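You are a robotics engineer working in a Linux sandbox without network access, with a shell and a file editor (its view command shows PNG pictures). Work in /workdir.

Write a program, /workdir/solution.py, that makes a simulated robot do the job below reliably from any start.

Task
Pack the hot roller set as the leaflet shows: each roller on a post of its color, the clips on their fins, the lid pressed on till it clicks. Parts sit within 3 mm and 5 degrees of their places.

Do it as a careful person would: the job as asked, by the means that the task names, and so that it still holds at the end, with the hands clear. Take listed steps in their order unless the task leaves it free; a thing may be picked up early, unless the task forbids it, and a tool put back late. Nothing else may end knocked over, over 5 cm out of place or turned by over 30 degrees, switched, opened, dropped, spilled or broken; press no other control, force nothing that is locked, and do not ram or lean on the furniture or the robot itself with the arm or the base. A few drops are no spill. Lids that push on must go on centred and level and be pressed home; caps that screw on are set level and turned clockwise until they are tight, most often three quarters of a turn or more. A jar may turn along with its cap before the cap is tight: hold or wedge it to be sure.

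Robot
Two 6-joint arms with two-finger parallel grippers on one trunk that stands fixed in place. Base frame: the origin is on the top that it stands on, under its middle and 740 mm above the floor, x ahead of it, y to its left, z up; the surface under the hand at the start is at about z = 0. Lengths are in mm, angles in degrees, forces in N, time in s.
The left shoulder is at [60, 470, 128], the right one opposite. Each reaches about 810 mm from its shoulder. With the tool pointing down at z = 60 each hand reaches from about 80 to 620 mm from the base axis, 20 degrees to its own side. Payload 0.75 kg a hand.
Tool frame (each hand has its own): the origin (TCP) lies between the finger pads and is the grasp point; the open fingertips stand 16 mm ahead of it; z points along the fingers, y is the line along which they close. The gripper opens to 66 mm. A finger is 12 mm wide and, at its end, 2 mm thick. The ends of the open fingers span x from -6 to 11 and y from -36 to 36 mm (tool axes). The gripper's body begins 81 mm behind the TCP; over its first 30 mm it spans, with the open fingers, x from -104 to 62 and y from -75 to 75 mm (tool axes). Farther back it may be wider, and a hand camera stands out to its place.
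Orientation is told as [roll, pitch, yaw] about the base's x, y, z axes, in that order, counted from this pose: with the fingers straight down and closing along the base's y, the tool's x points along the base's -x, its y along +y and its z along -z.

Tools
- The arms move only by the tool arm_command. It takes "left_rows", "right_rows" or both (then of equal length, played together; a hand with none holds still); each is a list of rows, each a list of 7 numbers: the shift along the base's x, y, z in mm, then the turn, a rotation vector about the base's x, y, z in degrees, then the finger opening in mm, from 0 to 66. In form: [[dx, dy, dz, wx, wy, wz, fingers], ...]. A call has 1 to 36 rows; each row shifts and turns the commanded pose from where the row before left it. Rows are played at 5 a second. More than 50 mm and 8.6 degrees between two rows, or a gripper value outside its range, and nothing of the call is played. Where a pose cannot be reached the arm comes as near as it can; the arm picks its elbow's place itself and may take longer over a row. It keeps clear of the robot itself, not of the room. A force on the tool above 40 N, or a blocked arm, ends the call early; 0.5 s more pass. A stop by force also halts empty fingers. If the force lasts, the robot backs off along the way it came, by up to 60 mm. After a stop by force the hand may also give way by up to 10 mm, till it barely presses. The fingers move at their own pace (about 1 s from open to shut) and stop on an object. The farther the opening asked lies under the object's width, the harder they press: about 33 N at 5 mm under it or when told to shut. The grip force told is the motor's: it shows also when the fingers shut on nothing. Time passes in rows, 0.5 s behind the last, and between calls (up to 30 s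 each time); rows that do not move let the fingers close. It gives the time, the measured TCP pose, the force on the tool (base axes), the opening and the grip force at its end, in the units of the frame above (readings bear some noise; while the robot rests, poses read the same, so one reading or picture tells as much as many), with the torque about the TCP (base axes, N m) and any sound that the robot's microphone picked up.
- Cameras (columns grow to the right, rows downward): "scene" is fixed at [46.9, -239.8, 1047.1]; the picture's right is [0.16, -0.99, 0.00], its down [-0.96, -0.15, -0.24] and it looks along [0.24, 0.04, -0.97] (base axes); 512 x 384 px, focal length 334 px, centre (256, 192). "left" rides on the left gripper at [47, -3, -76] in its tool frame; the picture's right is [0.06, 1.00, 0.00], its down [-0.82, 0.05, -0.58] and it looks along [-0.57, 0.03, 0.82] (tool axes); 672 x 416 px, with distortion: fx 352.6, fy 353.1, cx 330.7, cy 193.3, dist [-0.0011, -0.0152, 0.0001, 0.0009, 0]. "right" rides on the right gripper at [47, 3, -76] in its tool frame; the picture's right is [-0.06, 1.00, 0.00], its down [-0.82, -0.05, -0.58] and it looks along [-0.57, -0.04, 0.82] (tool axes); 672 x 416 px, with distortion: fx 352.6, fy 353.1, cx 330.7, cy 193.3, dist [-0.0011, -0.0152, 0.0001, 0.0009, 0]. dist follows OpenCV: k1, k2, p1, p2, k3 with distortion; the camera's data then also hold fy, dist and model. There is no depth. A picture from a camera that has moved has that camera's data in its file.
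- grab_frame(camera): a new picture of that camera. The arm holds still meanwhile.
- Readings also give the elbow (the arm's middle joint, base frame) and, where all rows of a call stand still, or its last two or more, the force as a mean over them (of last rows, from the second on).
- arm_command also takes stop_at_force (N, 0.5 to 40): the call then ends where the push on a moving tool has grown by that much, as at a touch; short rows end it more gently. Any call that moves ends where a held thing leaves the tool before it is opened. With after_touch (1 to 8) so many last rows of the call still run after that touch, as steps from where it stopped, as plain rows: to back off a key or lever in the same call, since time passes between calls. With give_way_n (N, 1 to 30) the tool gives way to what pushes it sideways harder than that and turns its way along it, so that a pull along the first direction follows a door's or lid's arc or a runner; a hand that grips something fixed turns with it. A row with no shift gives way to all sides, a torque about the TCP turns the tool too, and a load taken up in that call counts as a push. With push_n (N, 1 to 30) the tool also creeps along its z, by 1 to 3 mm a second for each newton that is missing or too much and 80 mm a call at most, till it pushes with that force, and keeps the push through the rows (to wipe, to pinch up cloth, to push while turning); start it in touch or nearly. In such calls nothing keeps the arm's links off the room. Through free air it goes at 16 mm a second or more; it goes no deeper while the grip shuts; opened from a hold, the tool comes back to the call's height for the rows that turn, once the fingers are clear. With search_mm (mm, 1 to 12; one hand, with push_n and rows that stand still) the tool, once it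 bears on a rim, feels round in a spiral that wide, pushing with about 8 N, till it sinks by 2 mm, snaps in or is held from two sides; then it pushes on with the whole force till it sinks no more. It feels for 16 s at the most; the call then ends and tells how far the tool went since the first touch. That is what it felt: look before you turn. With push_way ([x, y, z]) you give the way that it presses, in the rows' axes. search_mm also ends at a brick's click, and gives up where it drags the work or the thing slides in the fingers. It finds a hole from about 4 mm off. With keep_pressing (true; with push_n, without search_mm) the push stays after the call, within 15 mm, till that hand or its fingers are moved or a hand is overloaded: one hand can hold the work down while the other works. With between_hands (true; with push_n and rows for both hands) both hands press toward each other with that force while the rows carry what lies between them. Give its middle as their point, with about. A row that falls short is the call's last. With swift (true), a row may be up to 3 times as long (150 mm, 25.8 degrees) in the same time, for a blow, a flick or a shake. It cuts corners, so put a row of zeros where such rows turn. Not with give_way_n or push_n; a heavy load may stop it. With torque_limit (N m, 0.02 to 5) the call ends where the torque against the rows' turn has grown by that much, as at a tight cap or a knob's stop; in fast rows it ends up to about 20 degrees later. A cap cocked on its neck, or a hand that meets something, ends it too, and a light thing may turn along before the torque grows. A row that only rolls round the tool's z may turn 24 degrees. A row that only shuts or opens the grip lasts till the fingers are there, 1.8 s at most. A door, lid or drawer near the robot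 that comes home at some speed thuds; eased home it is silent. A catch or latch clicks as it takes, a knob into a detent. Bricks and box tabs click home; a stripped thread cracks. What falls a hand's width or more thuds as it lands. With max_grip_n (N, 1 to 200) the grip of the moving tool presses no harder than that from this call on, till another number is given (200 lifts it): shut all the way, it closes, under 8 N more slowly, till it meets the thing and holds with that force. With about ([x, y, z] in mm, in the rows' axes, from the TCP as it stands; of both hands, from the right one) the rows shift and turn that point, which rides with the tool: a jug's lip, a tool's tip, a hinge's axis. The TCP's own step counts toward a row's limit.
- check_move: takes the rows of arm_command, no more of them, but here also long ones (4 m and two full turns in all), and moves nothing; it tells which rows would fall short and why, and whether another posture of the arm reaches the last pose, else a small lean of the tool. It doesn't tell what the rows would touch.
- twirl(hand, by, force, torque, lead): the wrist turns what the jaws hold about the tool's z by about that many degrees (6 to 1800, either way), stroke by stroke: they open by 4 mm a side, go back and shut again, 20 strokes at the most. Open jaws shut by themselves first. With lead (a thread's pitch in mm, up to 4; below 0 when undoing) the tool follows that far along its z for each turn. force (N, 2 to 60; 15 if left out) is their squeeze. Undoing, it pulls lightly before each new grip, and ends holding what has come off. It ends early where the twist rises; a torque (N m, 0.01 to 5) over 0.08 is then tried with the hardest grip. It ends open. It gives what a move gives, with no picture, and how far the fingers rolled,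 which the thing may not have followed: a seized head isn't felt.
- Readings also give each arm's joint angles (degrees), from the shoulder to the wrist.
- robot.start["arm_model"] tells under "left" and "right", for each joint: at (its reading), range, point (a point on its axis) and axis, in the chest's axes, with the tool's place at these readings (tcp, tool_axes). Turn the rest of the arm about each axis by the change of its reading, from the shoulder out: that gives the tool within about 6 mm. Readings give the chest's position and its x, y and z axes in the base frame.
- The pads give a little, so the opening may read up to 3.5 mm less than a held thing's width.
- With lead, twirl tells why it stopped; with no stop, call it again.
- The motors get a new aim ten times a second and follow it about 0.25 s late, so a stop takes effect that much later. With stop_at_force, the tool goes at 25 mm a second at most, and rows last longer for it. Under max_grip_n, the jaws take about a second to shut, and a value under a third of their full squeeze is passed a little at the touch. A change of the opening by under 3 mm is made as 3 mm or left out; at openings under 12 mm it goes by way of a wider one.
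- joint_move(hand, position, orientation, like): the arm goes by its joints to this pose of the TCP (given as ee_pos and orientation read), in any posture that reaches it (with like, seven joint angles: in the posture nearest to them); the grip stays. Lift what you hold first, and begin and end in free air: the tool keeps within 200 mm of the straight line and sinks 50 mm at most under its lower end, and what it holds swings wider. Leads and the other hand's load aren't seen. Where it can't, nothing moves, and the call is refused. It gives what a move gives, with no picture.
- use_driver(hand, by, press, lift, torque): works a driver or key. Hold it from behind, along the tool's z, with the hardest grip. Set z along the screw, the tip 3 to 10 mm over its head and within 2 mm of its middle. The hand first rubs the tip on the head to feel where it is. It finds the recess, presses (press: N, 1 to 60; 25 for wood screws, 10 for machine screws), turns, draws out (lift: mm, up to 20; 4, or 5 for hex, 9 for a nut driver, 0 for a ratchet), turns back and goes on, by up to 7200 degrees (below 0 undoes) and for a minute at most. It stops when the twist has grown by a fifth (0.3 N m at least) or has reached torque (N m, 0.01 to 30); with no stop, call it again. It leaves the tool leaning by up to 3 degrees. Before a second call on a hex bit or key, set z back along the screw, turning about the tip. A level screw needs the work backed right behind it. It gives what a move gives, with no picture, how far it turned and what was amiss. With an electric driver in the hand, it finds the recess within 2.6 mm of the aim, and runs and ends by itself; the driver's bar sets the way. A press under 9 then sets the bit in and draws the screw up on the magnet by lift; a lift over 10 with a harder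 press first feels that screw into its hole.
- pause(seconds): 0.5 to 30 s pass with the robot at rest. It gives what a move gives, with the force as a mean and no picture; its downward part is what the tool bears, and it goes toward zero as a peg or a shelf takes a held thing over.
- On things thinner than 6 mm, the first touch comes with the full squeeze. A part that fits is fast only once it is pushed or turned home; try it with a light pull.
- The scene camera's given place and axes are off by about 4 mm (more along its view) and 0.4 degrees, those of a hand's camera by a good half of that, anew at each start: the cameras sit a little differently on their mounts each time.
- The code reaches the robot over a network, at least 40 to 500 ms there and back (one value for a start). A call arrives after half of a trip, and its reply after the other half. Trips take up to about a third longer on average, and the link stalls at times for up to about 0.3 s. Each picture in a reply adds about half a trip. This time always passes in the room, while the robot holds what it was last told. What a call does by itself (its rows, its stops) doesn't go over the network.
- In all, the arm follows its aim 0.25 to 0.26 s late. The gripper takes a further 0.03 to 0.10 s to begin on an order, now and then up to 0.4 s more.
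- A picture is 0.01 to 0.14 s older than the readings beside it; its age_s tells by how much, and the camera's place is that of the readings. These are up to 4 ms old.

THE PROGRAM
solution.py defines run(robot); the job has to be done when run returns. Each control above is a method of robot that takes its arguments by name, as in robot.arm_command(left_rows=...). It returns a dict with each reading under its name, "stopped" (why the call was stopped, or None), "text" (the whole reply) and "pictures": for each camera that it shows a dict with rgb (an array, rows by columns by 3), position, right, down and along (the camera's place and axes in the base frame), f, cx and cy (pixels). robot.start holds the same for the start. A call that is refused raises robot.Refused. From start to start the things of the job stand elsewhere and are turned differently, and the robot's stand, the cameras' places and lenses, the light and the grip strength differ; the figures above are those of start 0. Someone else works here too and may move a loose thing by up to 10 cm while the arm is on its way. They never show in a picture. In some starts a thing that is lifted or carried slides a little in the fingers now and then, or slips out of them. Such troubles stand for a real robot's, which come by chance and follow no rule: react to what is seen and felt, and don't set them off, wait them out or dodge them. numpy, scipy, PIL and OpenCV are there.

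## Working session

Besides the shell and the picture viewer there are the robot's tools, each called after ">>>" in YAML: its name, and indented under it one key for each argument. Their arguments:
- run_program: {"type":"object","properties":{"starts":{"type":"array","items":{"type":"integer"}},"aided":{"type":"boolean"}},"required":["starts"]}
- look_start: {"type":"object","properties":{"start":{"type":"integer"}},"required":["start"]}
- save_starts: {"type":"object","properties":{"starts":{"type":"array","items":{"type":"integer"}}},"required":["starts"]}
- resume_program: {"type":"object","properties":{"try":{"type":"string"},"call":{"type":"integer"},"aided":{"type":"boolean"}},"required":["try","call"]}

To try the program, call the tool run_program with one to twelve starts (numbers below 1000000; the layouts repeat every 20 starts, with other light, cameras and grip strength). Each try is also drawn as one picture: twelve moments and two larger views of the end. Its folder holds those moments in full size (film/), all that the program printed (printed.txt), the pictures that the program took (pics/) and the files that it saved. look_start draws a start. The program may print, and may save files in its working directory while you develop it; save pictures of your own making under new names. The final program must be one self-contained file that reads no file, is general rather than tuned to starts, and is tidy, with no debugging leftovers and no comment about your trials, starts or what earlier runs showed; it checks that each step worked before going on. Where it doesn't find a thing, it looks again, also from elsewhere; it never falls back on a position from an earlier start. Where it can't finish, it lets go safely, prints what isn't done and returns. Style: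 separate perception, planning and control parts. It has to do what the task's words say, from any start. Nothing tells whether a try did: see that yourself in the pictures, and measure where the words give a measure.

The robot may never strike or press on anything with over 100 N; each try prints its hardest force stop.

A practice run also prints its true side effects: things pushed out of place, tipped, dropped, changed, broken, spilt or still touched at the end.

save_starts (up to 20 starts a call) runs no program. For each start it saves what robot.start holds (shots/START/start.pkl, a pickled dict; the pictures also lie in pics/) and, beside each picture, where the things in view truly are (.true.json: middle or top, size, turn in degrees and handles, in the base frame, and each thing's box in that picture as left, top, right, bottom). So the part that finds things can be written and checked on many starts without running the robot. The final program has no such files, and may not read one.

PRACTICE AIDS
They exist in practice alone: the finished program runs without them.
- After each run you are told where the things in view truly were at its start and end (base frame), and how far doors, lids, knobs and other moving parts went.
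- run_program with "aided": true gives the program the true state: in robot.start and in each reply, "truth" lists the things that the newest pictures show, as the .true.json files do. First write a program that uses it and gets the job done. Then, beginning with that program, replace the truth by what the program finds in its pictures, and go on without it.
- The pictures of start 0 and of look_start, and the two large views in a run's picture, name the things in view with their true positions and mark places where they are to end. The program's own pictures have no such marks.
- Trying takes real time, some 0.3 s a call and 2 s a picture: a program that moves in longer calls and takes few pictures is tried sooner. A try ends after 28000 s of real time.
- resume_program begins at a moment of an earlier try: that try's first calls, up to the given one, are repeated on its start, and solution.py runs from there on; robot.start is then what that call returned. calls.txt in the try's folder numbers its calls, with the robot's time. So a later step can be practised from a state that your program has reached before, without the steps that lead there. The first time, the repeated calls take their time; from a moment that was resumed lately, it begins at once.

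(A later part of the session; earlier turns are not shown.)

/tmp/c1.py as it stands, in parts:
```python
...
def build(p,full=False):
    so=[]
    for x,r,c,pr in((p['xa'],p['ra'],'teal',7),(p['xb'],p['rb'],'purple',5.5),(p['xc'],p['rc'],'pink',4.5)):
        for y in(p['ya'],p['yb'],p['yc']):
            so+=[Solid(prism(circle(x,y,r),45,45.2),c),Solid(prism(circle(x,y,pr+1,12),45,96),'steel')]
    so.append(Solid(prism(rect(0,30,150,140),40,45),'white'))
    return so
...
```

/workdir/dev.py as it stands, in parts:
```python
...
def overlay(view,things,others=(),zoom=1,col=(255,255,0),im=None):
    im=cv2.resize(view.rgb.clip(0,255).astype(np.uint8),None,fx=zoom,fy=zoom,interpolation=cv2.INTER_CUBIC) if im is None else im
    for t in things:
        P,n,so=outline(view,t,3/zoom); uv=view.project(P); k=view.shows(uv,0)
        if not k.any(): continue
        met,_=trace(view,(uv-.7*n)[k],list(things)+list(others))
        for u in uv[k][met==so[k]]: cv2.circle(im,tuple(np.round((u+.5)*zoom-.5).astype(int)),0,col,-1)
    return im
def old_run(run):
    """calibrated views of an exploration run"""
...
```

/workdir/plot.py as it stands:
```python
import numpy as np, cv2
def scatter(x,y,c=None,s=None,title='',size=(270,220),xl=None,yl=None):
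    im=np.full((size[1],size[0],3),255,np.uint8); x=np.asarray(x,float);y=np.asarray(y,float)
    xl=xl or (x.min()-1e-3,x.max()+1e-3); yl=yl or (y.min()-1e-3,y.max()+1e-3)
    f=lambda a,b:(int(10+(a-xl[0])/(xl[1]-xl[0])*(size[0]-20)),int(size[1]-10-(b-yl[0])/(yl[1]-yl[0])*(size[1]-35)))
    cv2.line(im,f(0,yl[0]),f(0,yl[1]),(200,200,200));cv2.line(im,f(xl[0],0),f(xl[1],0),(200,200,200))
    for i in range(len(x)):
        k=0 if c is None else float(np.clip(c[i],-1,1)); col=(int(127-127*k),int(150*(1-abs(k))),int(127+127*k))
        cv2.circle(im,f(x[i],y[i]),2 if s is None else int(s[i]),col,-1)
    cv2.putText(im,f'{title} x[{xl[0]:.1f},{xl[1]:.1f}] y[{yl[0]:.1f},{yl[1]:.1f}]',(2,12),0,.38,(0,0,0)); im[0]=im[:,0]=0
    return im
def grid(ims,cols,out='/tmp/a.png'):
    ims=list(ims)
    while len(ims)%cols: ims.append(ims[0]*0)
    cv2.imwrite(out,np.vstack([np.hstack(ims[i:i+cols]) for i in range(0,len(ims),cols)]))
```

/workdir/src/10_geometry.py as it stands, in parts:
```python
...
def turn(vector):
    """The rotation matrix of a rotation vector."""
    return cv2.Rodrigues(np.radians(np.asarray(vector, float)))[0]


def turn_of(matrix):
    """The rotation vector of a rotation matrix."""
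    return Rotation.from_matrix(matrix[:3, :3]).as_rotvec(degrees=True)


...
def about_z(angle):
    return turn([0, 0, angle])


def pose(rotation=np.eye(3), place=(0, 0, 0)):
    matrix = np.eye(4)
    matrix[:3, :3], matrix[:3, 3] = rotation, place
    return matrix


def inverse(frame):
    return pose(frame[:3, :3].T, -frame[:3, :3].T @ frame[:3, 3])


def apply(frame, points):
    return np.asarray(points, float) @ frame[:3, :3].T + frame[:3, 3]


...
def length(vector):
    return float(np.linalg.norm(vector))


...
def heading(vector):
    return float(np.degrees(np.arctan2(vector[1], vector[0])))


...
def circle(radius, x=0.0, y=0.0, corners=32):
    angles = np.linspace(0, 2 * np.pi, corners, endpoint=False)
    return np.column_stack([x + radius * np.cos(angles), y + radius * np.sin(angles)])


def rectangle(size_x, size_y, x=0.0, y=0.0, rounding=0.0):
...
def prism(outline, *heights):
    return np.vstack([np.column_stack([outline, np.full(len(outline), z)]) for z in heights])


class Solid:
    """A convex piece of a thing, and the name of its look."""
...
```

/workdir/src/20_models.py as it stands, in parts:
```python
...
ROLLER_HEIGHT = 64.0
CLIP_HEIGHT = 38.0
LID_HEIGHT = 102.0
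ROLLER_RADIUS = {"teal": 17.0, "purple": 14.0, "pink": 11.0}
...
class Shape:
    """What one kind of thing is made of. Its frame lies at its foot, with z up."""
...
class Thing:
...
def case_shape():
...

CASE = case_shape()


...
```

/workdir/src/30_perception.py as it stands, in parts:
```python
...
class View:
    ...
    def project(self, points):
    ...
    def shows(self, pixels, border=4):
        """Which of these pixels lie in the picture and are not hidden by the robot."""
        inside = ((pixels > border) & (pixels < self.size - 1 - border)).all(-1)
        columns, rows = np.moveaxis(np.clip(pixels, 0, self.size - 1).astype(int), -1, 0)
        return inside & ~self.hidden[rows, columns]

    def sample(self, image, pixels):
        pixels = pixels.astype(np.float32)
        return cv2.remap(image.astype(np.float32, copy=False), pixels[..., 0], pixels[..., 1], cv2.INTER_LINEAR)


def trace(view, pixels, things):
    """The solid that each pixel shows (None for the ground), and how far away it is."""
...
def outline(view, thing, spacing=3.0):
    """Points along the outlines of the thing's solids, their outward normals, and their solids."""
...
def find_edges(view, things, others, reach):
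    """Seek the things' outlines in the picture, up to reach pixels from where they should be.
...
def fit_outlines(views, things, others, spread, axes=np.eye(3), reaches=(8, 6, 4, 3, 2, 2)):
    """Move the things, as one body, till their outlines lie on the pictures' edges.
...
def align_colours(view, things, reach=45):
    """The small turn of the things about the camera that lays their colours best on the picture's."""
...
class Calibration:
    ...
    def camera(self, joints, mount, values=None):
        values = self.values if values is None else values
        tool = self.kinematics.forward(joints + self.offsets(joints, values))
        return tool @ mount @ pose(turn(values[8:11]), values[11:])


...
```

View /tmp/a.png

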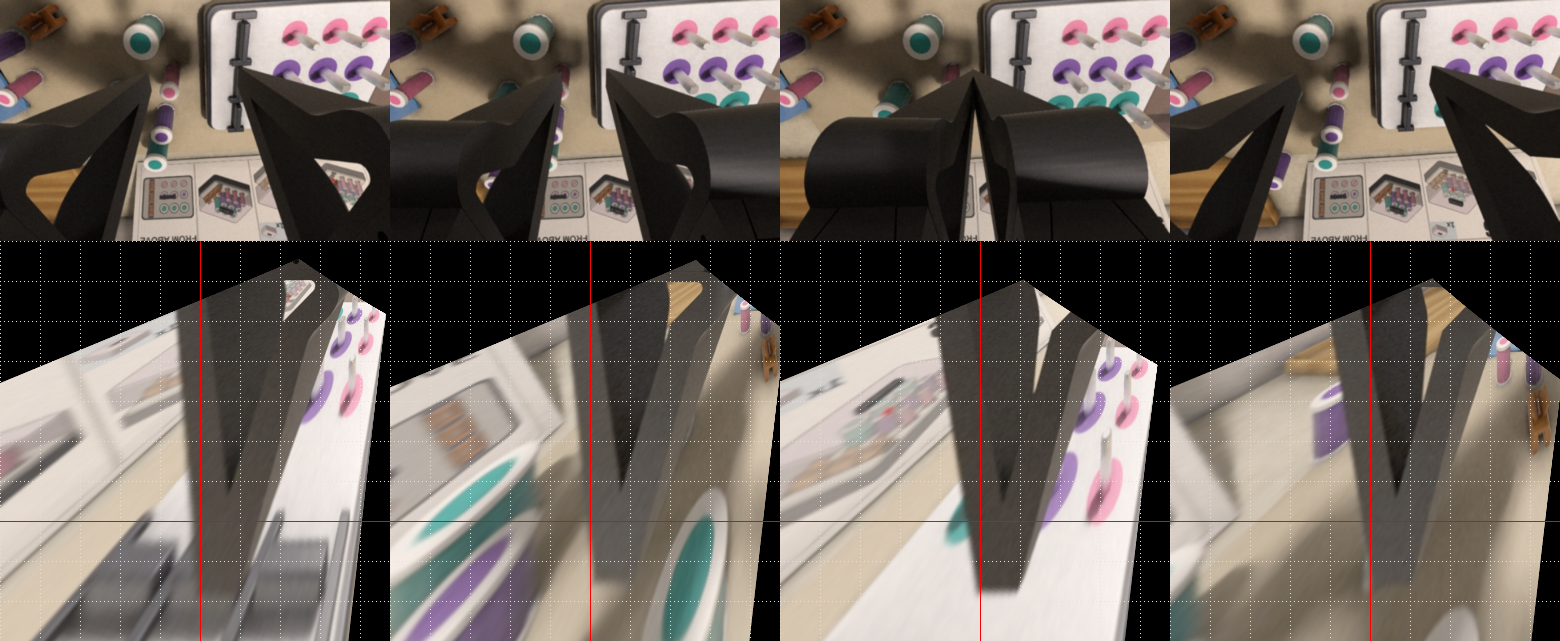

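```bash
cd /workdir && ls runs runs/004_start0/pics | head -60; python3 - <<'E'
import json
t=json.load(open('/workdir/shots/0/pics/000_scene.true.json'))
print(json.dumps(t)[:2500])
E
cat /tmp/c3.py | head -50
```

```text
runs:
002_start1
003_start0
004_start0
005_start3
005_start5
006_start0
006_start5

runs/004_start0/pics:
000_left.json
000_left.png
000_right.json
000_right.png
000_scene.json
000_scene.png
002_left.json
002_left.png
005_left.json
005_left.png
007_left.json
007_left.png
009_left.json
009_left.png
012_left.json
012_left.png
014_left.json
014_left.png
016_left.json
016_left.png
019_left.json
019_left.png
021_left.json
021_left.png
023_left.json
023_left.png
027_right.json
027_right.png
030_right.json
030_right.png
032_right.json
032_right.png
035_right.json
035_right.png
037_right.json
037_right.png
040_right.json
040_right.png
042_right.json
042_right.png
045_right.json
045_right.png
047_right.json
047_right.png
049_right.json
049_right.png
052_right.json
052_right.png
055_right.json
055_right.png
{"time_s": 0.0, "things": [{"name": "large hot roller", "centre": [302.0, -202.0, 41.0], "size": [34.0, 34.0, 64.0], "yaw": 36.0, "tilt": 0, "foot_top_z": [9.0, 73.0], "box": [251, 181, 262, 196]}, {"name": "large hot roller", "centre": [386.0, -261.0, 41.0], "size": [34.0, 34.0, 64.0], "yaw": -48.0, "tilt": 0, "foot_top_z": [9.0, 73.0], "box": [273, 158, 285, 174]}, {"name": "large hot roller", "centre": [475.0, -216.0, 41.0], "size": [34.0, 34.0, 64.0], "yaw": -175.0, "tilt": 0, "foot_top_z": [9.0, 73.0], "box": [264, 129, 275, 147]}, {"name": "medium hot roller", "centre": [517.0, -307.0, 42.0], "size": [28.0, 28.0, 64.0], "yaw": -155.0, "tilt": 0, "foot_top_z": [9.0, 74.0], "box": [293, 122, 304, 138]}, {"name": "medium hot roller", "centre": [423.0, -199.0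, 41.0], "size": [28.0, 28.0, 64.0], "yaw": 117.0, "tilt": 0, "foot_top_z": [9.0, 73.0], "box": [257, 145, 266, 160]}, {"name": "medium hot roller", "centre": [305.0, -374.0, 42.0], "size": [28.0, 28.0, 64.0], "yaw": -90.0, "tilt": 0, "foot_top_z": [10.0, 74.0], "box": [306, 189, 318, 203]}, {"name": "small hot roller", "centre": [166.0, -366.0, 11.0], "size": [22.0, 22.0, 64.0], "yaw": 87.0, "tilt": 89, "foot_top_z": [-4.0, 25.0], "box": [298, 230, 308, 252]}, {"name": "small hot roller", "centre": [358.0, -181.0, 41.0], "size": [22.0, 22.0, 64.0], "yaw": -162.0, "tilt": 0, "foot_top_z": [9.0, 73.0], "box": [249, 164, 256, 177]}, {"name": "small hot roller", "centre": [354.0, -372.0, 42.0], "size": [22.0, 22.0, 64.0], "yaw": -34.0, "tilt": 0, "foot_top_z": [10.0, 74.0], "box": [308, 175, 318, 187]}, {"name": "roller clip", "centre": [137.0, -191.0, 19.0], "size": [23.0, 38.0, 38.0], "yaw": 25.0, "tilt": 0, "foot_top_z": [0.0, 38.0], "box": [238, 237, 252, 248]}, {"name": "roller clip", "centre": [215.0, -242.0, 28.0], "size": [23.0, 38.0, 38.0], "yaw": -25.0, "tilt": 0, "foot_top_z": [9.0, 47.0], "box": [258, 213, 272, 226]}, {"name": "roller clip", "centre": [285.0, -321.0, 29.0], "size": [23.0, 38.0, 38.0], "yaw": 23.0, "tilt": 0, "foot_top_z": [9.0, 48.0], "box": [287, 195, 300, 206]}, {"name": "roller case lid", "centre": [352.0, 191.0, 59.0], "size": [213.0, 163.0, 102.0], "yaw": 179.0, "tilt": 0, "foot_top_z": [8.0, 111.0], "box": [97, 116, 165, 194]}, {"name": "hot roller case", "centre": [358.0, -30.0, 52.0], "size": [215.0, 165.0, 87.0], "yaw": -90.0, "tilt": 0, "foot_top_z": [9.0, 96.0], "box": [168, 136, 243, 196]}, {"name": "roller board", "centre": [358.0, -30.0, 5.0], "size": [780.0, 3
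exec(open('/tmp/c1.py').read().split("if __name__")[0])
p,Cs=pickle.load(open('/tmp/c2.pkl','rb'))
for v,C in zip(views,Cs): v.C=C
p.update(qa=7,qb=5.5,qc=4,fp=48,fx=0)
def build(p):
    so=[]
    for x,r,c,pr,pp in((p['xa'],p['ra'],'teal',p['qa'],p['pa']),(p['xb'],p['rb'],'purple',p['qb'],p['pb']),(p['xc'],p['rc'],'pink',p['qc'],p['pc'])):
        for y in(p['y0']-pp,p['y0'],p['y0']+pp):
            so+=[Solid(prism(circle(x,y,r),45,45.2),c),Solid(np.vstack([prism(circle(x,y,pr,20),45,86),prism(circle(x,y,pr-1.5,20),89,90)]),'steel')]
    so.append(Solid(prism(rrect(p['dw'],p['dl'],p['dr']),p['hb'],45),'white'))
    so.append(Solid(prism(rrect(p['bw'],p['bl'],p['br']),p['z0'],p['hb']),'dark'))
    for i in(-1,0,1): so.append(Solid(prism(rect(p['fx']+i*p['fp'],p['fy'],p['fl'],p['ft']),45,45+p['fh']),'dark'))
    for i in(-1.5,-.5,.5,1.5): so.append(Solid(prism(rect(p['fx']+i*p['fp'],p['fy'],p['dt'],p['dlen']),45,45+p['dh']),'dark'))
    return so
fr=[k for k in p if k not in('bl',)]
for R in(4,4,3,3,3,3,3,3,3,2.5,2.5,2,2): fit(views,p,fr,R,build) 
pickle.dump((p,[v.C for v in views]),open('/tmp/c3.pkl','wb'))
for v in views:
    C=v.C.copy(); C[:3,3]+=[358,v.y0,6]; h=v.l[1]; Tt=reading(v.l[3],h); X=np.linalg.inv(Tt)@v.T
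    Tr=C@np.linalg.inv(X); k=Kin(h); q=k.ik(Tt); qt=k.ik(Tr)
    Rq=rz(q[0])
    print(v.run[-1],h[0],q.round(),'dq',qt-q if qt is not None else None,'dp',Rq.T@(Tr[:3,3]-Tt[:3,3]),'dr',Rq.T@rotvec(Tr[:3,:3]@Tt[:3,:3].T))
```

```bash
cd /workdir && cat >> src/20_models.py <<'E'
E
python3 - <<'E'
import re
s=open('/workdir/src/20_models.py').read()
s=s.replace('''CASE = case_shape()
''','''def roller_shape(colour):
    radius = ROLLER_RADIUS[colour]
    return Shape(colour, [Solid("white", prism(circle(radius, corners=24), 0, 4)),
                          Solid(colour, prism(circle(radius - 1.2, corners=24), 4, ROLLER_HEIGHT - 7)),
                          Solid("white", prism(circle(radius, corners=24), ROLLER_HEIGHT - 7, ROLLER_HEIGHT - 0.3)),
                          Solid(colour, prism(circle(0.55 * radius, corners=16), ROLLER_HEIGHT - 0.3, ROLLER_HEIGHT))])


def clip_shape():
    """Its slot runs along x."""
    solids = [Solid("orange", prism(rectangle(38, 20), 17, 22))]
    for side in (-1, 1):
        solids.append(Solid("orange", prism(rectangle(38, 6.5, 0, 6.75 * side), 0, 17)))
        solids.append(Solid("orange", prism(rectangle(22, 3, 0, 5 * side), 22),
                            prism(rectangle(22, 3, 0, 10 * side), CLIP_HEIGHT)))
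    return Shape("clip", solids)


def lid_shape():
    """Its long sides run along y, as the case's do."""
    return Shape("lid", [Solid("lilac", prism(rectangle(163, 213, rounding=12), 0, 85)),
                         Solid("dark", prism(rectangle(13, 69), 85, LID_HEIGHT))])


CASE, CLIP, LID = case_shape(), clip_shape(), lid_shape()
ROLLERS = {colour: roller_shape(colour) for colour in ROLLER_RADIUS}
''')
open('/workdir/src/20_models.py','w').write(s)
E
cat >> dev.py <<'E'
import json
def truth_things(n):
    out=[]
    seen=set()
    for f in sorted(glob.glob(f'/workdir/shots/{n%20}/pics/*.true.json')):
        for t in json.load(open(f))['things']:
            k=(t['name'],tuple(t['centre']))
            if k in seen: continue
            seen.add(k); c=np.array(t['centre'],float)
            sh={'large hot roller':ROLLERS['teal'],'medium hot roller':ROLLERS['purple'],'small hot roller':ROLLERS['pink'],'roller clip':CLIP,'roller case lid':LID}.get(t['name'])
            if sh is None: continue
            th=Thing(sh,pose(about_z(t['yaw']+90),c-sh.middle)); th.t=t; out.append(th)
    return out
def crop(view,thing,things,size=260,others=(),draw=True):
    uv=view.project(apply(thing.pose,thing.shape.points)); c=(uv.min(0)+uv.max(0))/2; half=(uv.max(0)-uv.min(0)).max()*.65+4; z=size/2/half
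    M=np.array([[z,0,size/2-z*c[0]],[0,z,size/2-z*c[1]]]); im=cv2.warpAffine(view.rgb,M,(size,size),flags=cv2.INTER_CUBIC).clip(0,255); im=(255*(im/255)**.75).astype(np.uint8)
    for t in (things if draw else []):
        P,n,so=outline(view,t,5/z); u=view.project(P); k=view.shows(u,0)
        if not k.any(): continue
        met,_=trace(view,(u-.7*n)[k],list(things)+list(others))
        for p in u[k][met==so[k]]: cv2.circle(im,tuple(np.round(p*z+M[:,2]).astype(int)),0,(255,255,0),-1)
    return np.ascontiguousarray(im[::-1,::-1,::-1])
E
cat > /tmp/t3.py <<'E'
exec(open('/workdir/dev.py').read())
V,case,st,cal=old_run('005_start3')
T=truth_things(3); ims=[]
for t in T:
    if t.shape.name in ROLLERS:
        vs=[v for v in V if v.shows(v.project(apply(t.pose,t.shape.points))).all()]
        if len(vs)<2: continue
        f=fit_outlines(vs,[t],[o for o in T if o is not t]+[case],[.01,.01,.01,4,4,4]); t.pose=f.motion@t.pose
        print(t.shape.name,len(vs),t.middle-t.t['centre'],f.edges,round(f.share,2))
        vs.sort(key=lambda v:length(v.place-t.middle))
        ims+=[crop(v,t,[t]) for v in vs[:2]]
grid(ims[:12],6)
E
python3 /tmp/t3.py
```

```text
search [362.5 -20.3  51. ] 0.0 0.5020220134184759
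779 0.94 | 802 0.94 | 601 0.98 | 749 0.91 | 784 0.94 | 745 0.91 | 812 0.88 | 786 0.97 | 704 0.88 | 769 0.93 | 509 0.99 | 735 0.97 | 866 0.97 | 789 0.92 | 660 0.95 | 839 0.93 | 814 0.85 | 792 0.8 | 684 0.86 | 810 0.85 | 510 0.93 | 719 0.93 | 642 0.87 | 684 0.86 | 807 0.82 | 749 0.83 | 765 0.82 | 742 0.83 | 
case [358.41 -28.65  51.42] 0.1449712507700864 [0.62 0.37 0.87 1.27 0.89 0.49 0.81 0.48 0.49 0.44 0.96 0.61 0.74 0.64 1.08 1.28 0.93 0.87 0.88 1.13 0.95 0.74 0.7  2.46 0.85 0.52 1.19 1.62]
teal 4 [-0.7  -6.13 -0.92] 149 0.61
teal 4 [ 1.87 -1.93 -0.56] 156 0.78
teal 7 [1.39 0.17 1.16] 391 0.79
purple 9 [ 1.88 -1.11  0.58] 584 0.79
purple 5 [ 1.63 -1.74 -0.3 ] 212 0.8
purple 3 [ 3.19 -2.59  0.36] 184 0.89
pink 11 [2.4  0.29 1.08] 793 0.91
pink 4 [ 0.68 -2.33  0.52] 186 0.92
pink 4 [ 0.58 -1.98  0.24] 174 0.94
```

View /tmp/a.png

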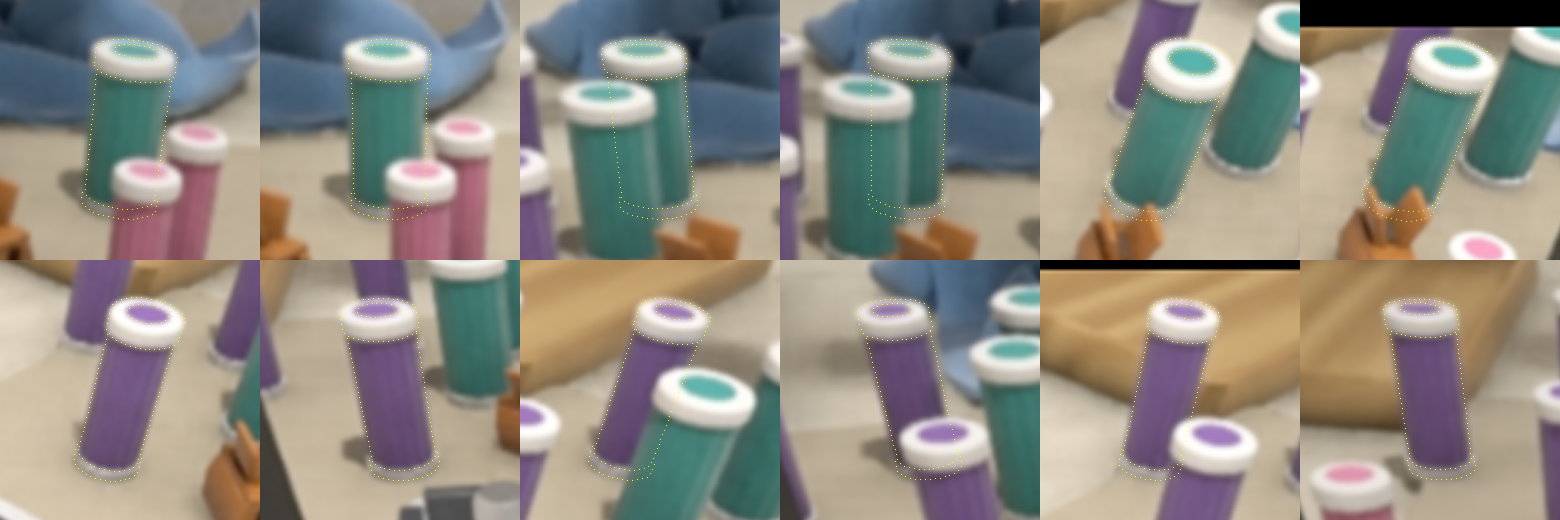

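```bash
cd /workdir && cat >> dev.py <<'E'
def hull_dist(px,corners):
    h=cv2.convexHull(corners.astype(np.float32))[:,0].astype(float); s=np.roll(h,-1,0)-h; L=np.linalg.norm(s,axis=1); k=L>1e-4; n=s[k,::-1]*[1,-1]/L[k,None]
    return ((px[:,None]-h[k])*n).sum(2).max(1)
def fit_shape(views,build,p,free,T0,others=(),reaches=(4,3,3,2,2),cam=.4,prior=3.):
    """fit shape parameters, pose (x y z yaw) and small camera shifts"""
    x=np.zeros(len(free)+4+2*len(views)); p0=dict(p); C0=[v.camera.copy() for v in views]
    def mk(x):
        q=dict(p0); q.update({k:p0[k]+x[i] for i,k in enumerate(free)}); n=len(free)
        for j,v in enumerate(views): v.camera=C0[j]@pose(place=[*x[n+4+2*j:n+6+2*j],0])
        return q,Thing(build(q),pose(about_z(x[n+3])@T0[:3,:3],T0[:3,3]+x[n:n+3]))
    for R in reaches:
        q,t=mk(x); obs=[]
        for v in views:
            P,n,off=find_edges(v,[t],list(others),R); k=~np.isnan(off); P,n,off=P[k],n[k],off[k]; uv=v.project(P)
            met,_=trace(v,uv-.7*n,[t]); obs.append([(uv+n*off[:,None])[met==s] for s in t.shape.solids])
        def res(x):
            q,t=mk(x); r=[hull_dist(o,v.project(apply(t.pose,s.points))) for v,ob in zip(views,obs) for s,o in zip(t.shape.solids,ob) if len(o)]
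            return np.r_[np.concatenate(r),x[:len(free)]/prior,x[len(free)+4:]/cam]
        def jac(x):
            r=res(x); return np.column_stack([(res(x+.05*e)-r)/.05 for e in np.eye(len(x))])
        s=least_squares(res,x,jac,loss='cauchy',f_scale=.6,max_nfev=4); x=s.x
    q,t=mk(x); print({k:round(float(q[k]),1) for k in free},'pose',t.pose[:3,3],round(heading(t.pose[:3,0]),1),'n',len(s.fun),'med',np.median(abs(s.fun)).round(2))
    return q,t
E
cat > /tmp/t4.py <<'E'
exec(open('/workdir/dev.py').read())
V,case,st,cal=old_run('006_start5')
T=truth_things(5); ims=[]
t=min(T,key=lambda t:length(t.middle-[231,-195,29]))
vs=[v for v in V if v.tag=='clip']
f=fit_outlines(vs,[t],[o for o in T if o is not t]+[case],[.01,.01,4,4,4,4]); t.pose=f.motion@t.pose
print(t.shape.name,len(vs),t.middle-t.t['centre'],f.edges,round(f.share,2))
grid([crop(v,t,[t],310,draw=False) for v in vs]+[crop(v,t,[t],310) for v in vs],5)
E
python3 /tmp/t4.py
```

```text
search [345.   22.2  51. ] 0.0 0.6036041599557213
863 0.9 | 823 0.91 | 711 0.73 | 729 0.9 | 
case [364.07  14.04  51.21] -0.3850062966293999 [0.54 0.78 1.49 1.82]
clip 5 [ 1.35 -1.45 -1.85] 280 0.37
```

View /tmp/a.png

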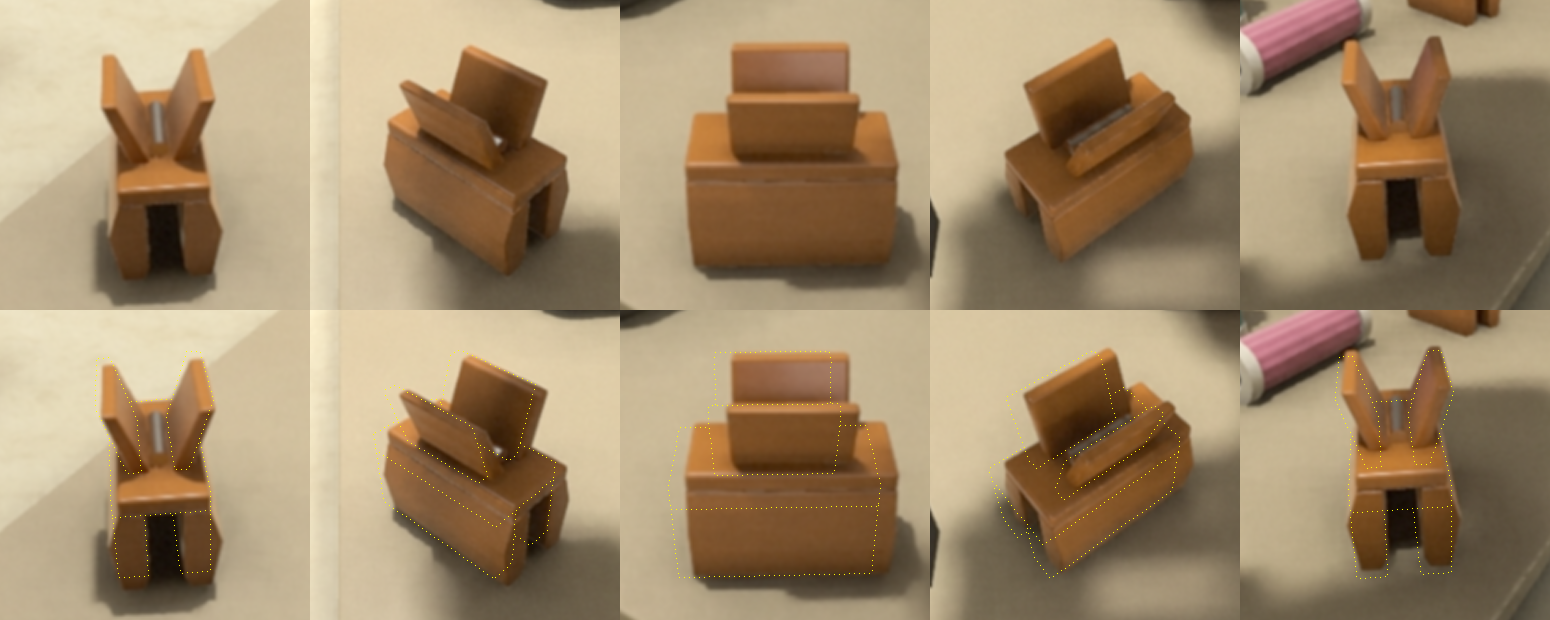

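```bash
cd /workdir && cat > /tmp/t4.py <<'E'
exec(open('/workdir/dev.py').read())
V,case,st,cal=old_run('006_start5')
T=truth_things(5); ims=[]
t=min(T,key=lambda t:length(t.middle-[231,-195,29]))
vs=[v for v in V if v.tag=='clip']
def build(p):
    so=[Solid("orange", prism(rectangle(38, p['tw']), p['h1'], p['h2']))]
    for s in(-1,1):
        sec=[(p['slot'],0),(p['fw'],0),(p['bw'],p['bz']),(p['tw']/2,p['h1']),(p['slot'],p['h1'])]
        so.append(Solid("orange",[[x,s*y,z] for y,z in sec for x in(-19,19)]))
        sec=[(p['w0'],p['h2']),(p['w0']+p['wt'],p['h2']),(p['w1'],p['H']-1),(p['w1']-p['wt'],p['H'])]
        so.append(Solid("orange",[[x,s*y,z] for y,z in sec for x in(-p['wl'],p['wl'])]))
    return Shape('clip',so)
p=dict(tw=18,h1=19,h2=22,slot=3.5,fw=9,bw=11,bz=9,w0=3,wt=3,w1=11,H=38,wl=11)
t=Thing(build(p),t.pose)
for v in vs:
    a=align_colours(v,[t]); c=Thing(t.shape,a@t.pose)
    f=fit_outlines([v],[c],[],[1,1,2,4,4,4]); v.camera=inverse(f.motion@a)@v.camera; print(f.edges,f.share)
for k in range(3):
    p,t=fit_shape(vs,build,p,list(p),t.pose,reaches=(3,2))
    for v in vs:
        f=fit_outlines([v],[t],[],[.5,.5,1,1,1,1],reaches=(2,2)); v.camera=inverse(f.motion)@v.camera; print(f.edges,round(f.share,2),end=' ')
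grid([crop(v,t,[t],310) for v in vs],5)
E
python3 /tmp/t4.py
cat > /tmp/t5.py <<'E'
exec(open('/workdir/dev.py').read())
V,case,st,cal=old_run('006_start0')
T=truth_things(0)
t=[t for t in T if t.shape is LID][0]
vs=[v for v in V if v.tag=='lid']
ims=[np.ascontiguousarray(overlay(v,[t])[::-1,::-1,::-1]) for v in vs]
print([v.place for v in vs])
grid(ims[:4],2,'/tmp/b.png')
E
python3 /tmp/t5.py
```

```text
search [345.   22.2  51. ] 0.0 0.6036041599557213
863 0.9 | 823 0.91 | 711 0.73 | 729 0.9 | 
case [364.07  14.04  51.21] -0.3850062966293999 [0.54 0.78 1.49 1.82]
120 0.718562874251497
118 0.7468354430379747
123 0.8785714285714286
116 0.8
120 0.6741573033707865
{'tw': 17.9, 'h1': 20.2, 'h2': 23.3, 'slot': 4.3, 'fw': 9.3, 'bw': 11.1, 'bz': 9.6, 'w0': 2.6, 'wt': 2.9, 'w1': 10.9, 'H': 38.5, 'wl': 11.0} pose [ 231.56 -194.64    8.75] 127.0 n 782 med 0.33
145 0.87 139 0.88 133 0.96 130 0.88 168 0.93 {'tw': 17.9, 'h1': 20.2, 'h2': 23.3, 'slot': 4.3, 'fw': 9.3, 'bw': 11.1, 'bz': 10.2, 'w0': 2.5, 'wt': 2.9, 'w1': 10.9, 'H': 38.5, 'wl': 11.0} pose [ 231.62 -194.59    8.74] 127.2 n 790 med 0.3
136 0.84 143 0.91 135 0.96 137 0.94 170 0.95 {'tw': 17.8, 'h1': 20.2, 'h2': 23.3, 'slot': 4.3, 'fw': 9.4, 'bw': 11.1, 'bz': 10.4, 'w0': 2.6, 'wt': 2.9, 'w1': 10.9, 'H': 38.5, 'wl': 10.9} pose [ 231.65 -194.51    8.73] 127.2 n 785 med 0.3
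135 0.85 144 0.91 135 0.96 138 0.95 170 0.94 search [360.56 -32.73  51.  ] -4.000000000000019 0.6694266824467188
773 0.87 | 875 0.94 | 760 0.89 | 639 0.92 | 790 0.9 | 789 0.86 | 701 0.77 | 690 0.87 | 
case [359.33 -28.15  51.01] 0.2219388504117329 [0.48 0.74 0.78 0.25 0.61 0.56 1.15 1.34]
[array([162.62, 187.59, 336.2 ]), array([172.21, 364.73, 243.53]), array([345.5 , 385.64, 341.07]), array([272.91, 240.8 , 316.87]), array([250.13, 248.73, 232.61])]
```

View /tmp/a.png

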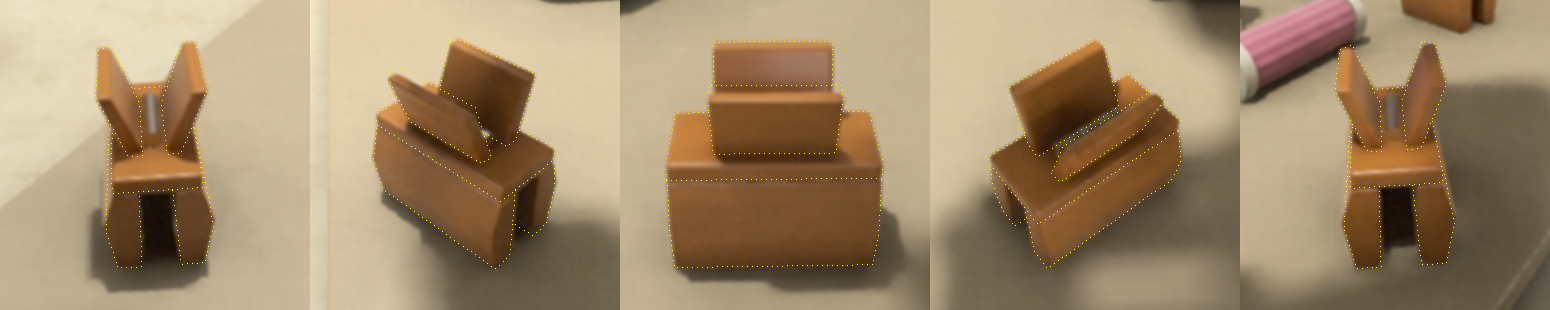

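View /tmp/b.png

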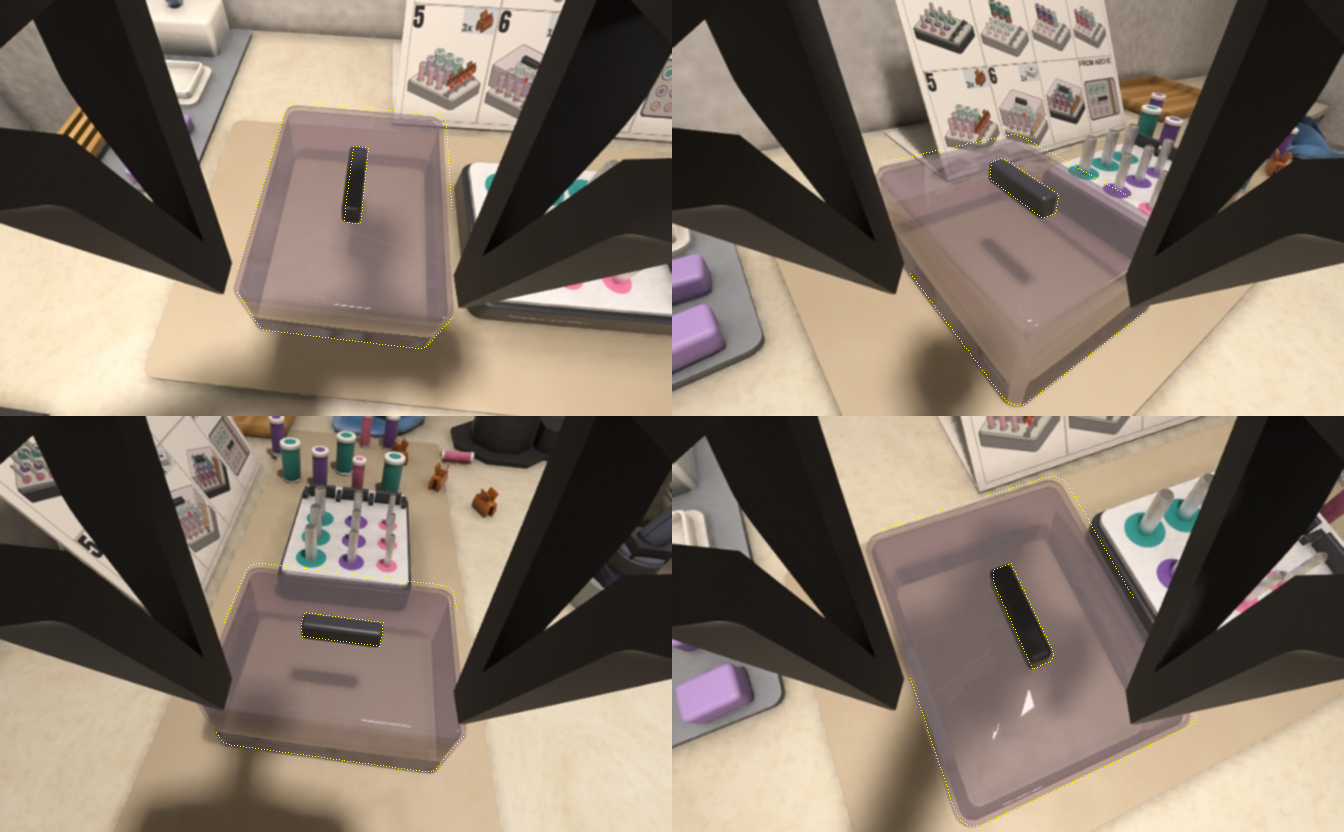

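```bash
cd /workdir && cat > /tmp/t5.py <<'E'
exec(open('/workdir/dev.py').read())
V,case,st,cal=old_run('006_start0')
T=truth_things(0)
t=[t for t in T if t.shape is LID][0]
vs=[v for v in V if v.tag=='lid']
def build(p):
    return Shape("lid", [Solid("lilac", prism(rectangle(p['w'], p['l'], rounding=p['r']), 0),prism(rectangle(p['w2'], p['l2'], rounding=p['r2']), p['h']-3),prism(rectangle(p['w2']-4, p['l2']-4, rounding=p['r2']), p['h'])),
                         Solid("dark", prism(rectangle(p['hw'], p['hl']), p['hb'], p['H']-2),prism(rectangle(p['hw']-4, p['hl']-4), p['H']))])
p=dict(w=163,l=213,r=12,w2=162,l2=212,r2=12,h=85,hw=13,hl=69,hb=86,H=102)
T0=t.pose.copy(); T0[2,3]=9
for k in range(2):
    p,t=fit_shape(vs,build,p,list(p),T0,reaches=(5,3,2)); T0=t.pose
grid([crop(v,t,[t],520) for v in vs[:3]],3)
for v in vs:
    f=fit_outlines([v],[t],[],[2,2,2,5,5,5]); print(f.edges,round(f.share,2),turn_of(f.motion),apply(f.motion,t.middle)-t.middle)
    uv=v.project(apply(t.pose,[[40,60,85],[-40,-60,85],[0,0,100],[100,0,0],[-100,0,0]])); print(v.sample(v.rgb,uv[None])[0].round().tolist())
E
python3 /tmp/t5.py
```

```text
search [360.56 -32.73  51.  ] -4.000000000000019 0.6694266824467188
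773 0.87 | 875 0.94 | 760 0.89 | 639 0.92 | 790 0.9 | 789 0.86 | 701 0.77 | 690 0.87 | 
case [359.33 -28.15  51.01] 0.2219388504117329 [0.48 0.74 0.78 0.25 0.61 0.56 1.15 1.34]
{'w': 159.5, 'l': 210.4, 'r': 11.0, 'w2': 160.8, 'l2': 212.0, 'r2': 12.5, 'h': 81.5, 'hw': 15.2, 'hl': 68.1, 'hb': 85.1, 'H': 102.6} pose [351.11 193.13  10.06] -90.9 n 1383 med 0.32
{'w': 158.6, 'l': 209.3, 'r': 10.4, 'w2': 159.3, 'l2': 208.6, 'r2': 12.0, 'h': 78.9, 'hw': 14.5, 'hl': 67.1, 'hb': 83.2, 'H': 100.9} pose [351.7  192.52  16.92] -90.8 n 1417 med 0.26
270 0.94 [-0.53 -0.09 -0.14] [-0.1  -0.12 -0.01]
[[158.0, 132.0, 127.0], [175.0, 151.0, 142.0], [36.0, 34.0, 33.0], [162.0, 138.0, 124.0], [144.0, 122.0, 118.0]]
220 0.85 [ 0.31 -0.1  -0.09] [ 0.09 -0.29 -0.37]
[[140.0, 120.0, 121.0], [156.0, 133.0, 124.0], [76.0, 73.0, 75.0], [142.0, 117.0, 115.0], [209.0, 183.0, 150.0]]
206 0.8 [ 0.07 -0.37  0.41] [-0.12 -0.23 -0.43]
[[90.0, 79.0, 80.0], [153.0, 132.0, 123.0], [70.0, 67.0, 70.0], [131.0, 108.0, 106.0], [200.0, 176.0, 146.0]]
323 0.96 [-0.15  0.19 -0.03] [ 0.03 -0.05  0.17]
[[114.0, 98.0, 98.0], [168.0, 151.0, 147.0], [31.0, 28.0, 27.0], [126.0, 107.0, 106.0], [183.0, 160.0, 130.0]]
320 0.95 [ 0.06 -0.03  0.02] [ 0.2  -0.06 -0.19]
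[[145.0, 120.0, 117.0], [115.0, 100.0, 98.0], [42.0, 39.0, 39.0], [143.0, 120.0, 117.0], [114.0, 96.0, 75.0]]
```

```bash
cd /workdir && python3 - <<'E'
s=open('/workdir/src/20_models.py').read()
a=s.index('def clip_shape'); b=s.index('CASE, CLIP, LID')
s=s[:a]+'''def clip_shape():
    """Its slot runs along x."""
    leg = [(4.3, 0), (9.4, 0), (11.1, 10.2), (8.9, 20), (4.3, 20)]
    wing = [(2.6, 23), (5.5, 23), (10.9, 37.2), (8, 38.2)]
    solids = [Solid("orange", prism(rectangle(38, 17.8), 20, 23))]
    for section, half in ((leg, 19), (wing, 11)):
        solids += [Solid("orange", [(x, side * y, z) for y, z in section for x in (-half, half)]) for side in (-1, 1)]
    return Shape("clip", solids)


def lid_shape():
    """Its long sides run along y, as the case's do."""
    return Shape("lid", [Solid("lilac", prism(rectangle(161, 211, rounding=12), 0, 80),
                               prism(rectangle(157, 207, rounding=12), 83)),
                         Solid("dark", prism(rectangle(15, 68), 84, LID_HEIGHT - 2),
                               prism(rectangle(11, 64), LID_HEIGHT))])


def finger_points(opening, side):
    """The corners of one finger, in the tool's frame."""
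    layers = [(16.5, -1.5, 10.5, 2), (0, -6, 15, 8), (-45, -24, 30, 27), (-56, -26, 32, 29), (-72, -22, 24, 29)]
    return np.array([(x, side * (opening / 2 + y), z) for z, back, front, thick in layers
                     for x in (back, front) for y in (0, thick)])


'''+s[b:]
open('/workdir/src/20_models.py','w').write(s)
E
cat > /tmp/t2.py <<'E'
exec(open('/workdir/dev.py').read())
V,case,st,cal=old_run('006_start0')
ims=[]
for v in V:
    if v.tag=='fing':
        h=v.hand; w=v.r[h+'_width']
        v.camera=v.mount@pose(turn(cal[h].values[8:11]),cal[h].values[11:])
        im=(255*(v.rgb.clip(0,255)/255)**.6).astype(np.uint8)
        for s in(1,-1):
            P=finger_points(w,s)
            cv2.polylines(im,[cv2.convexHull(v.project(P[:16]).round().astype(np.int32))],True,(255,255,0))
            for u in v.project(P[:16]): cv2.circle(im,tuple(u.round().astype(int)),2,(255,0,0),-1)
        ims.append(im[...,::-1].copy())
grid(ims,2)
E
python3 /tmp/t2.py
```

```text
search [360.56 -32.73  51.  ] -4.000000000000019 0.6694266824467188
773 0.87 | 875 0.94 | 760 0.89 | 639 0.92 | 790 0.9 | 789 0.86 | 701 0.77 | 690 0.87 | 
case [359.33 -28.15  51.01] 0.2219388504117329 [0.48 0.74 0.78 0.25 0.61 0.56 1.15 1.34]
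```

View /tmp/a.png

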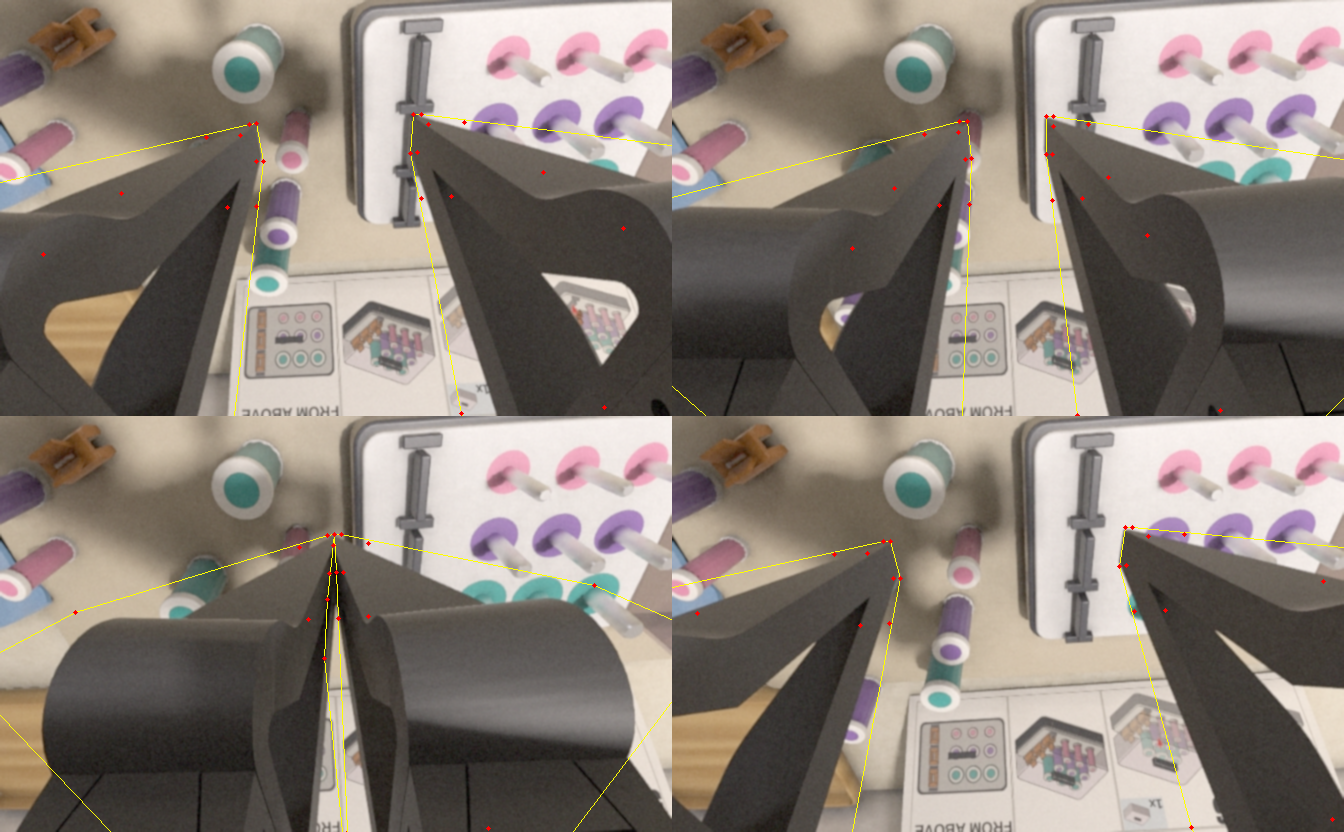

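```bash
cd /workdir && df -h . | tail -1; ls runs/006_start0 runs/006_start0/film; head -8 runs/006_start0/calls.txt; ls runs/006_start0/pics | head -12; sed -n 1,200p old/exp2.py | head -40; python3 - <<'E'
import json,glob
for n in range(20):
    d={}
    for f in glob.glob(f'/workdir/shots/{n}/pics/*.true.json'):
        for t in json.load(open(f))['things']: d[t['name']]=t
    if n==0: print(list(d))
    y0=d['hot roller case']['centre'][1] if 'hot roller case' in d else None
    k=[t for nm,t in d.items() if 'leaflet' in nm]
    b=d.get('roller board')
    print(n,y0,[(t['centre'],t['size'],t['yaw'],t['tilt']) for t in k], b and b['centre'])
E
```

```text
/dev/vda        252G  1.6G   80G   2% /
runs/006_start0:
calls.txt
film
film.png
log.pkl
pics
printed.txt
solution.py

runs/006_start0/film:
00_0s.png
01_6s.png
02_12s.png
03_12s.png
04_19s.png
05_25s.png
06_32s.png
07_37s.png
08_43s.png
09_43s.png
10_50s.png
11_50s.png
1 1.3 s arm_command
2 1.4 s grab_frame
3 3.5 s arm_command
4 3.6 s grab_frame
5 5.7 s arm_command
6 5.8 s grab_frame
7 7.7 s arm_command
8 7.8 s grab_frame
000_left.json
000_left.png
000_right.json
000_right.png
000_scene.json
000_scene.png
002_left.json
002_left.png
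004_left.json
004_left.png
007_left.json
007_left.png
def run(robot):
    st=robot.start
    log=[('start',st)]
    K={h:Kin(h) for h in('left','right')}
    cmd={h:reading(st,h) for h in K}
    y0=[t for t in st['truth'] if t['name']=='hot roller case'][0]['centre'][1]
    def go(h,T,w=66,pic=None,tag='',still=0):
        q=K[h].ik(T)
        if q is None or q[2]<12 or q[4]>124: 
            print('skip',tag,q); return None
        d=T[:3,3]-cmd[h][:3,3]; rv=rotvec(T[:3,:3]@cmd[h][:3,:3].T)
        n=int(max(1,np.ceil(np.linalg.norm(d)/45),np.ceil(np.linalg.norm(rv)/8.4)))
        rows=[list(d/n)+list(rv/n)+[w]]*n+[[0]*6+[w]]*still
        r=robot.arm_command(**{h+'_rows':rows})
        cmd[h]=T
        g=robot.grab_frame(camera=pic) if pic else None
        r.pop('truth',None)
        log.append((tag,h,T,r,g))
        return r
    def look(c,dist,az,el):
        R=rz(az)@ry(-(el-35))@DOWN
        along=R@np.array([-.57,0,.82])
        return pose(R,np.array(c)-dist*along-R@np.array([47,0,-76.]))
    if y0==-30:
        for az,el,d in((10,35,260),(55,30,220),(95,50,260),(60,60,240)): go('left',look([358,y0+20,50],d,-az,el),pic='left',tag='cal',still=1)
        lid=[t for t in st['truth'] if t['name']=='roller case lid'][0]['centre']
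        for az,el,d in((0,35,330),(-45,55,300),(-90,35,330),(-30,20,260),(-30,35,200)): go('left',look(lid,d,az,el),pic='left',tag='lid',still=1)
        go('left',pose(DOWN,[300,300,250]))
        for az,el,d in((10,35,260),(55,30,220),(95,50,260),(60,60,240)): go('right',look([358,y0+20,50],d,az,el),pic='right',tag='cal',still=1)
        go('right',pose(DOWN,[300,-150,200]))
        for w in(44,22,0): go('right',cmd['right'],w=w,pic='right',tag='fing',still=3)
        go('right',cmd['right'],w=66,pic='right',tag='fing',still=4)
        go('left',look([300,-150,270],330,-70,90),pic='left',tag='side',still=1)
        for a in(45,90): 
            go('right',pose(rz(a)@DOWN,[300,-150,200]),pic='left',tag='side',still=1)
        go('right',cmd['right'],w=22,pic='left',tag='side',still=3)
    else:
        go('left',pose(DOWN,[300,400,250]))
        for az,el,d in((10,35,260),(55,30,220),(95,50,260),(60,60,240)): go('right',look([358,y0+20,50],d,az,el),pic='right',tag='cal',still=1)
        c=[231,-195,29]
['large hot roller', 'medium hot roller', 'small hot roller', 'roller clip', 'roller case lid', 'hot roller case', 'roller board', 'hot roller leaflet']
0 -30.0 [([636.0, -59.0, 133.0], [420.0, 193.0, 265.0], -89.0, 0)] [358.0, -30.0, 5.0]
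1 -30.0 [([643.0, -20.0, 133.0], [420.0, 193.0, 265.0], -91.0, 0)] [358.0, -30.0, 5.0]
2 70.0 [([641.0, 22.0, 133.0], [420.0, 193.0, 265.0], -90.0, 0)] [358.0, 70.0, 5.0]
3 -30.0 [([645.0, -31.0, 133.0], [420.0, 193.0, 265.0], -89.0, 0)] [358.0, -30.0, 5.0]
4 70.0 [([640.0, 50.0, 133.0], [420.0, 193.0, 265.0], -90.0, 0)] [358.0, 70.0, 5.0]
5 20.0 [] [358.0, 20.0, 5.0]
6 None [] None
7 -30.0 [] [358.0, -30.0, 5.0]
8 120.0 [([638.0, 65.0, 133.0], [420.0, 193.0, 265.0], -88.0, 0)] [358.0, 120.0, 5.0]
9 None [] None
10 20.0 [] [358.0, 20.0, 5.0]
11 70.0 [] [358.0, 70.0, 5.0]
12 None [] None
13 20.0 [] [358.0, 20.0, 5.0]
14 70.0 [] [358.0, 70.0, 5.0]
15 None [] None
16 20.0 [] [358.0, 20.0, 5.0]
17 70.0 [([645.0, 138.0, 133.0], [420.0, 193.0, 265.0], -88.0, 0)] [358.0, 70.0, 5.0]
18 None [] None
19 20.0 [([634.0, -2.0, 133.0], [420.0, 193.0, 265.0], -90.0, 0)] [358.0, 20.0, 5.0]
```

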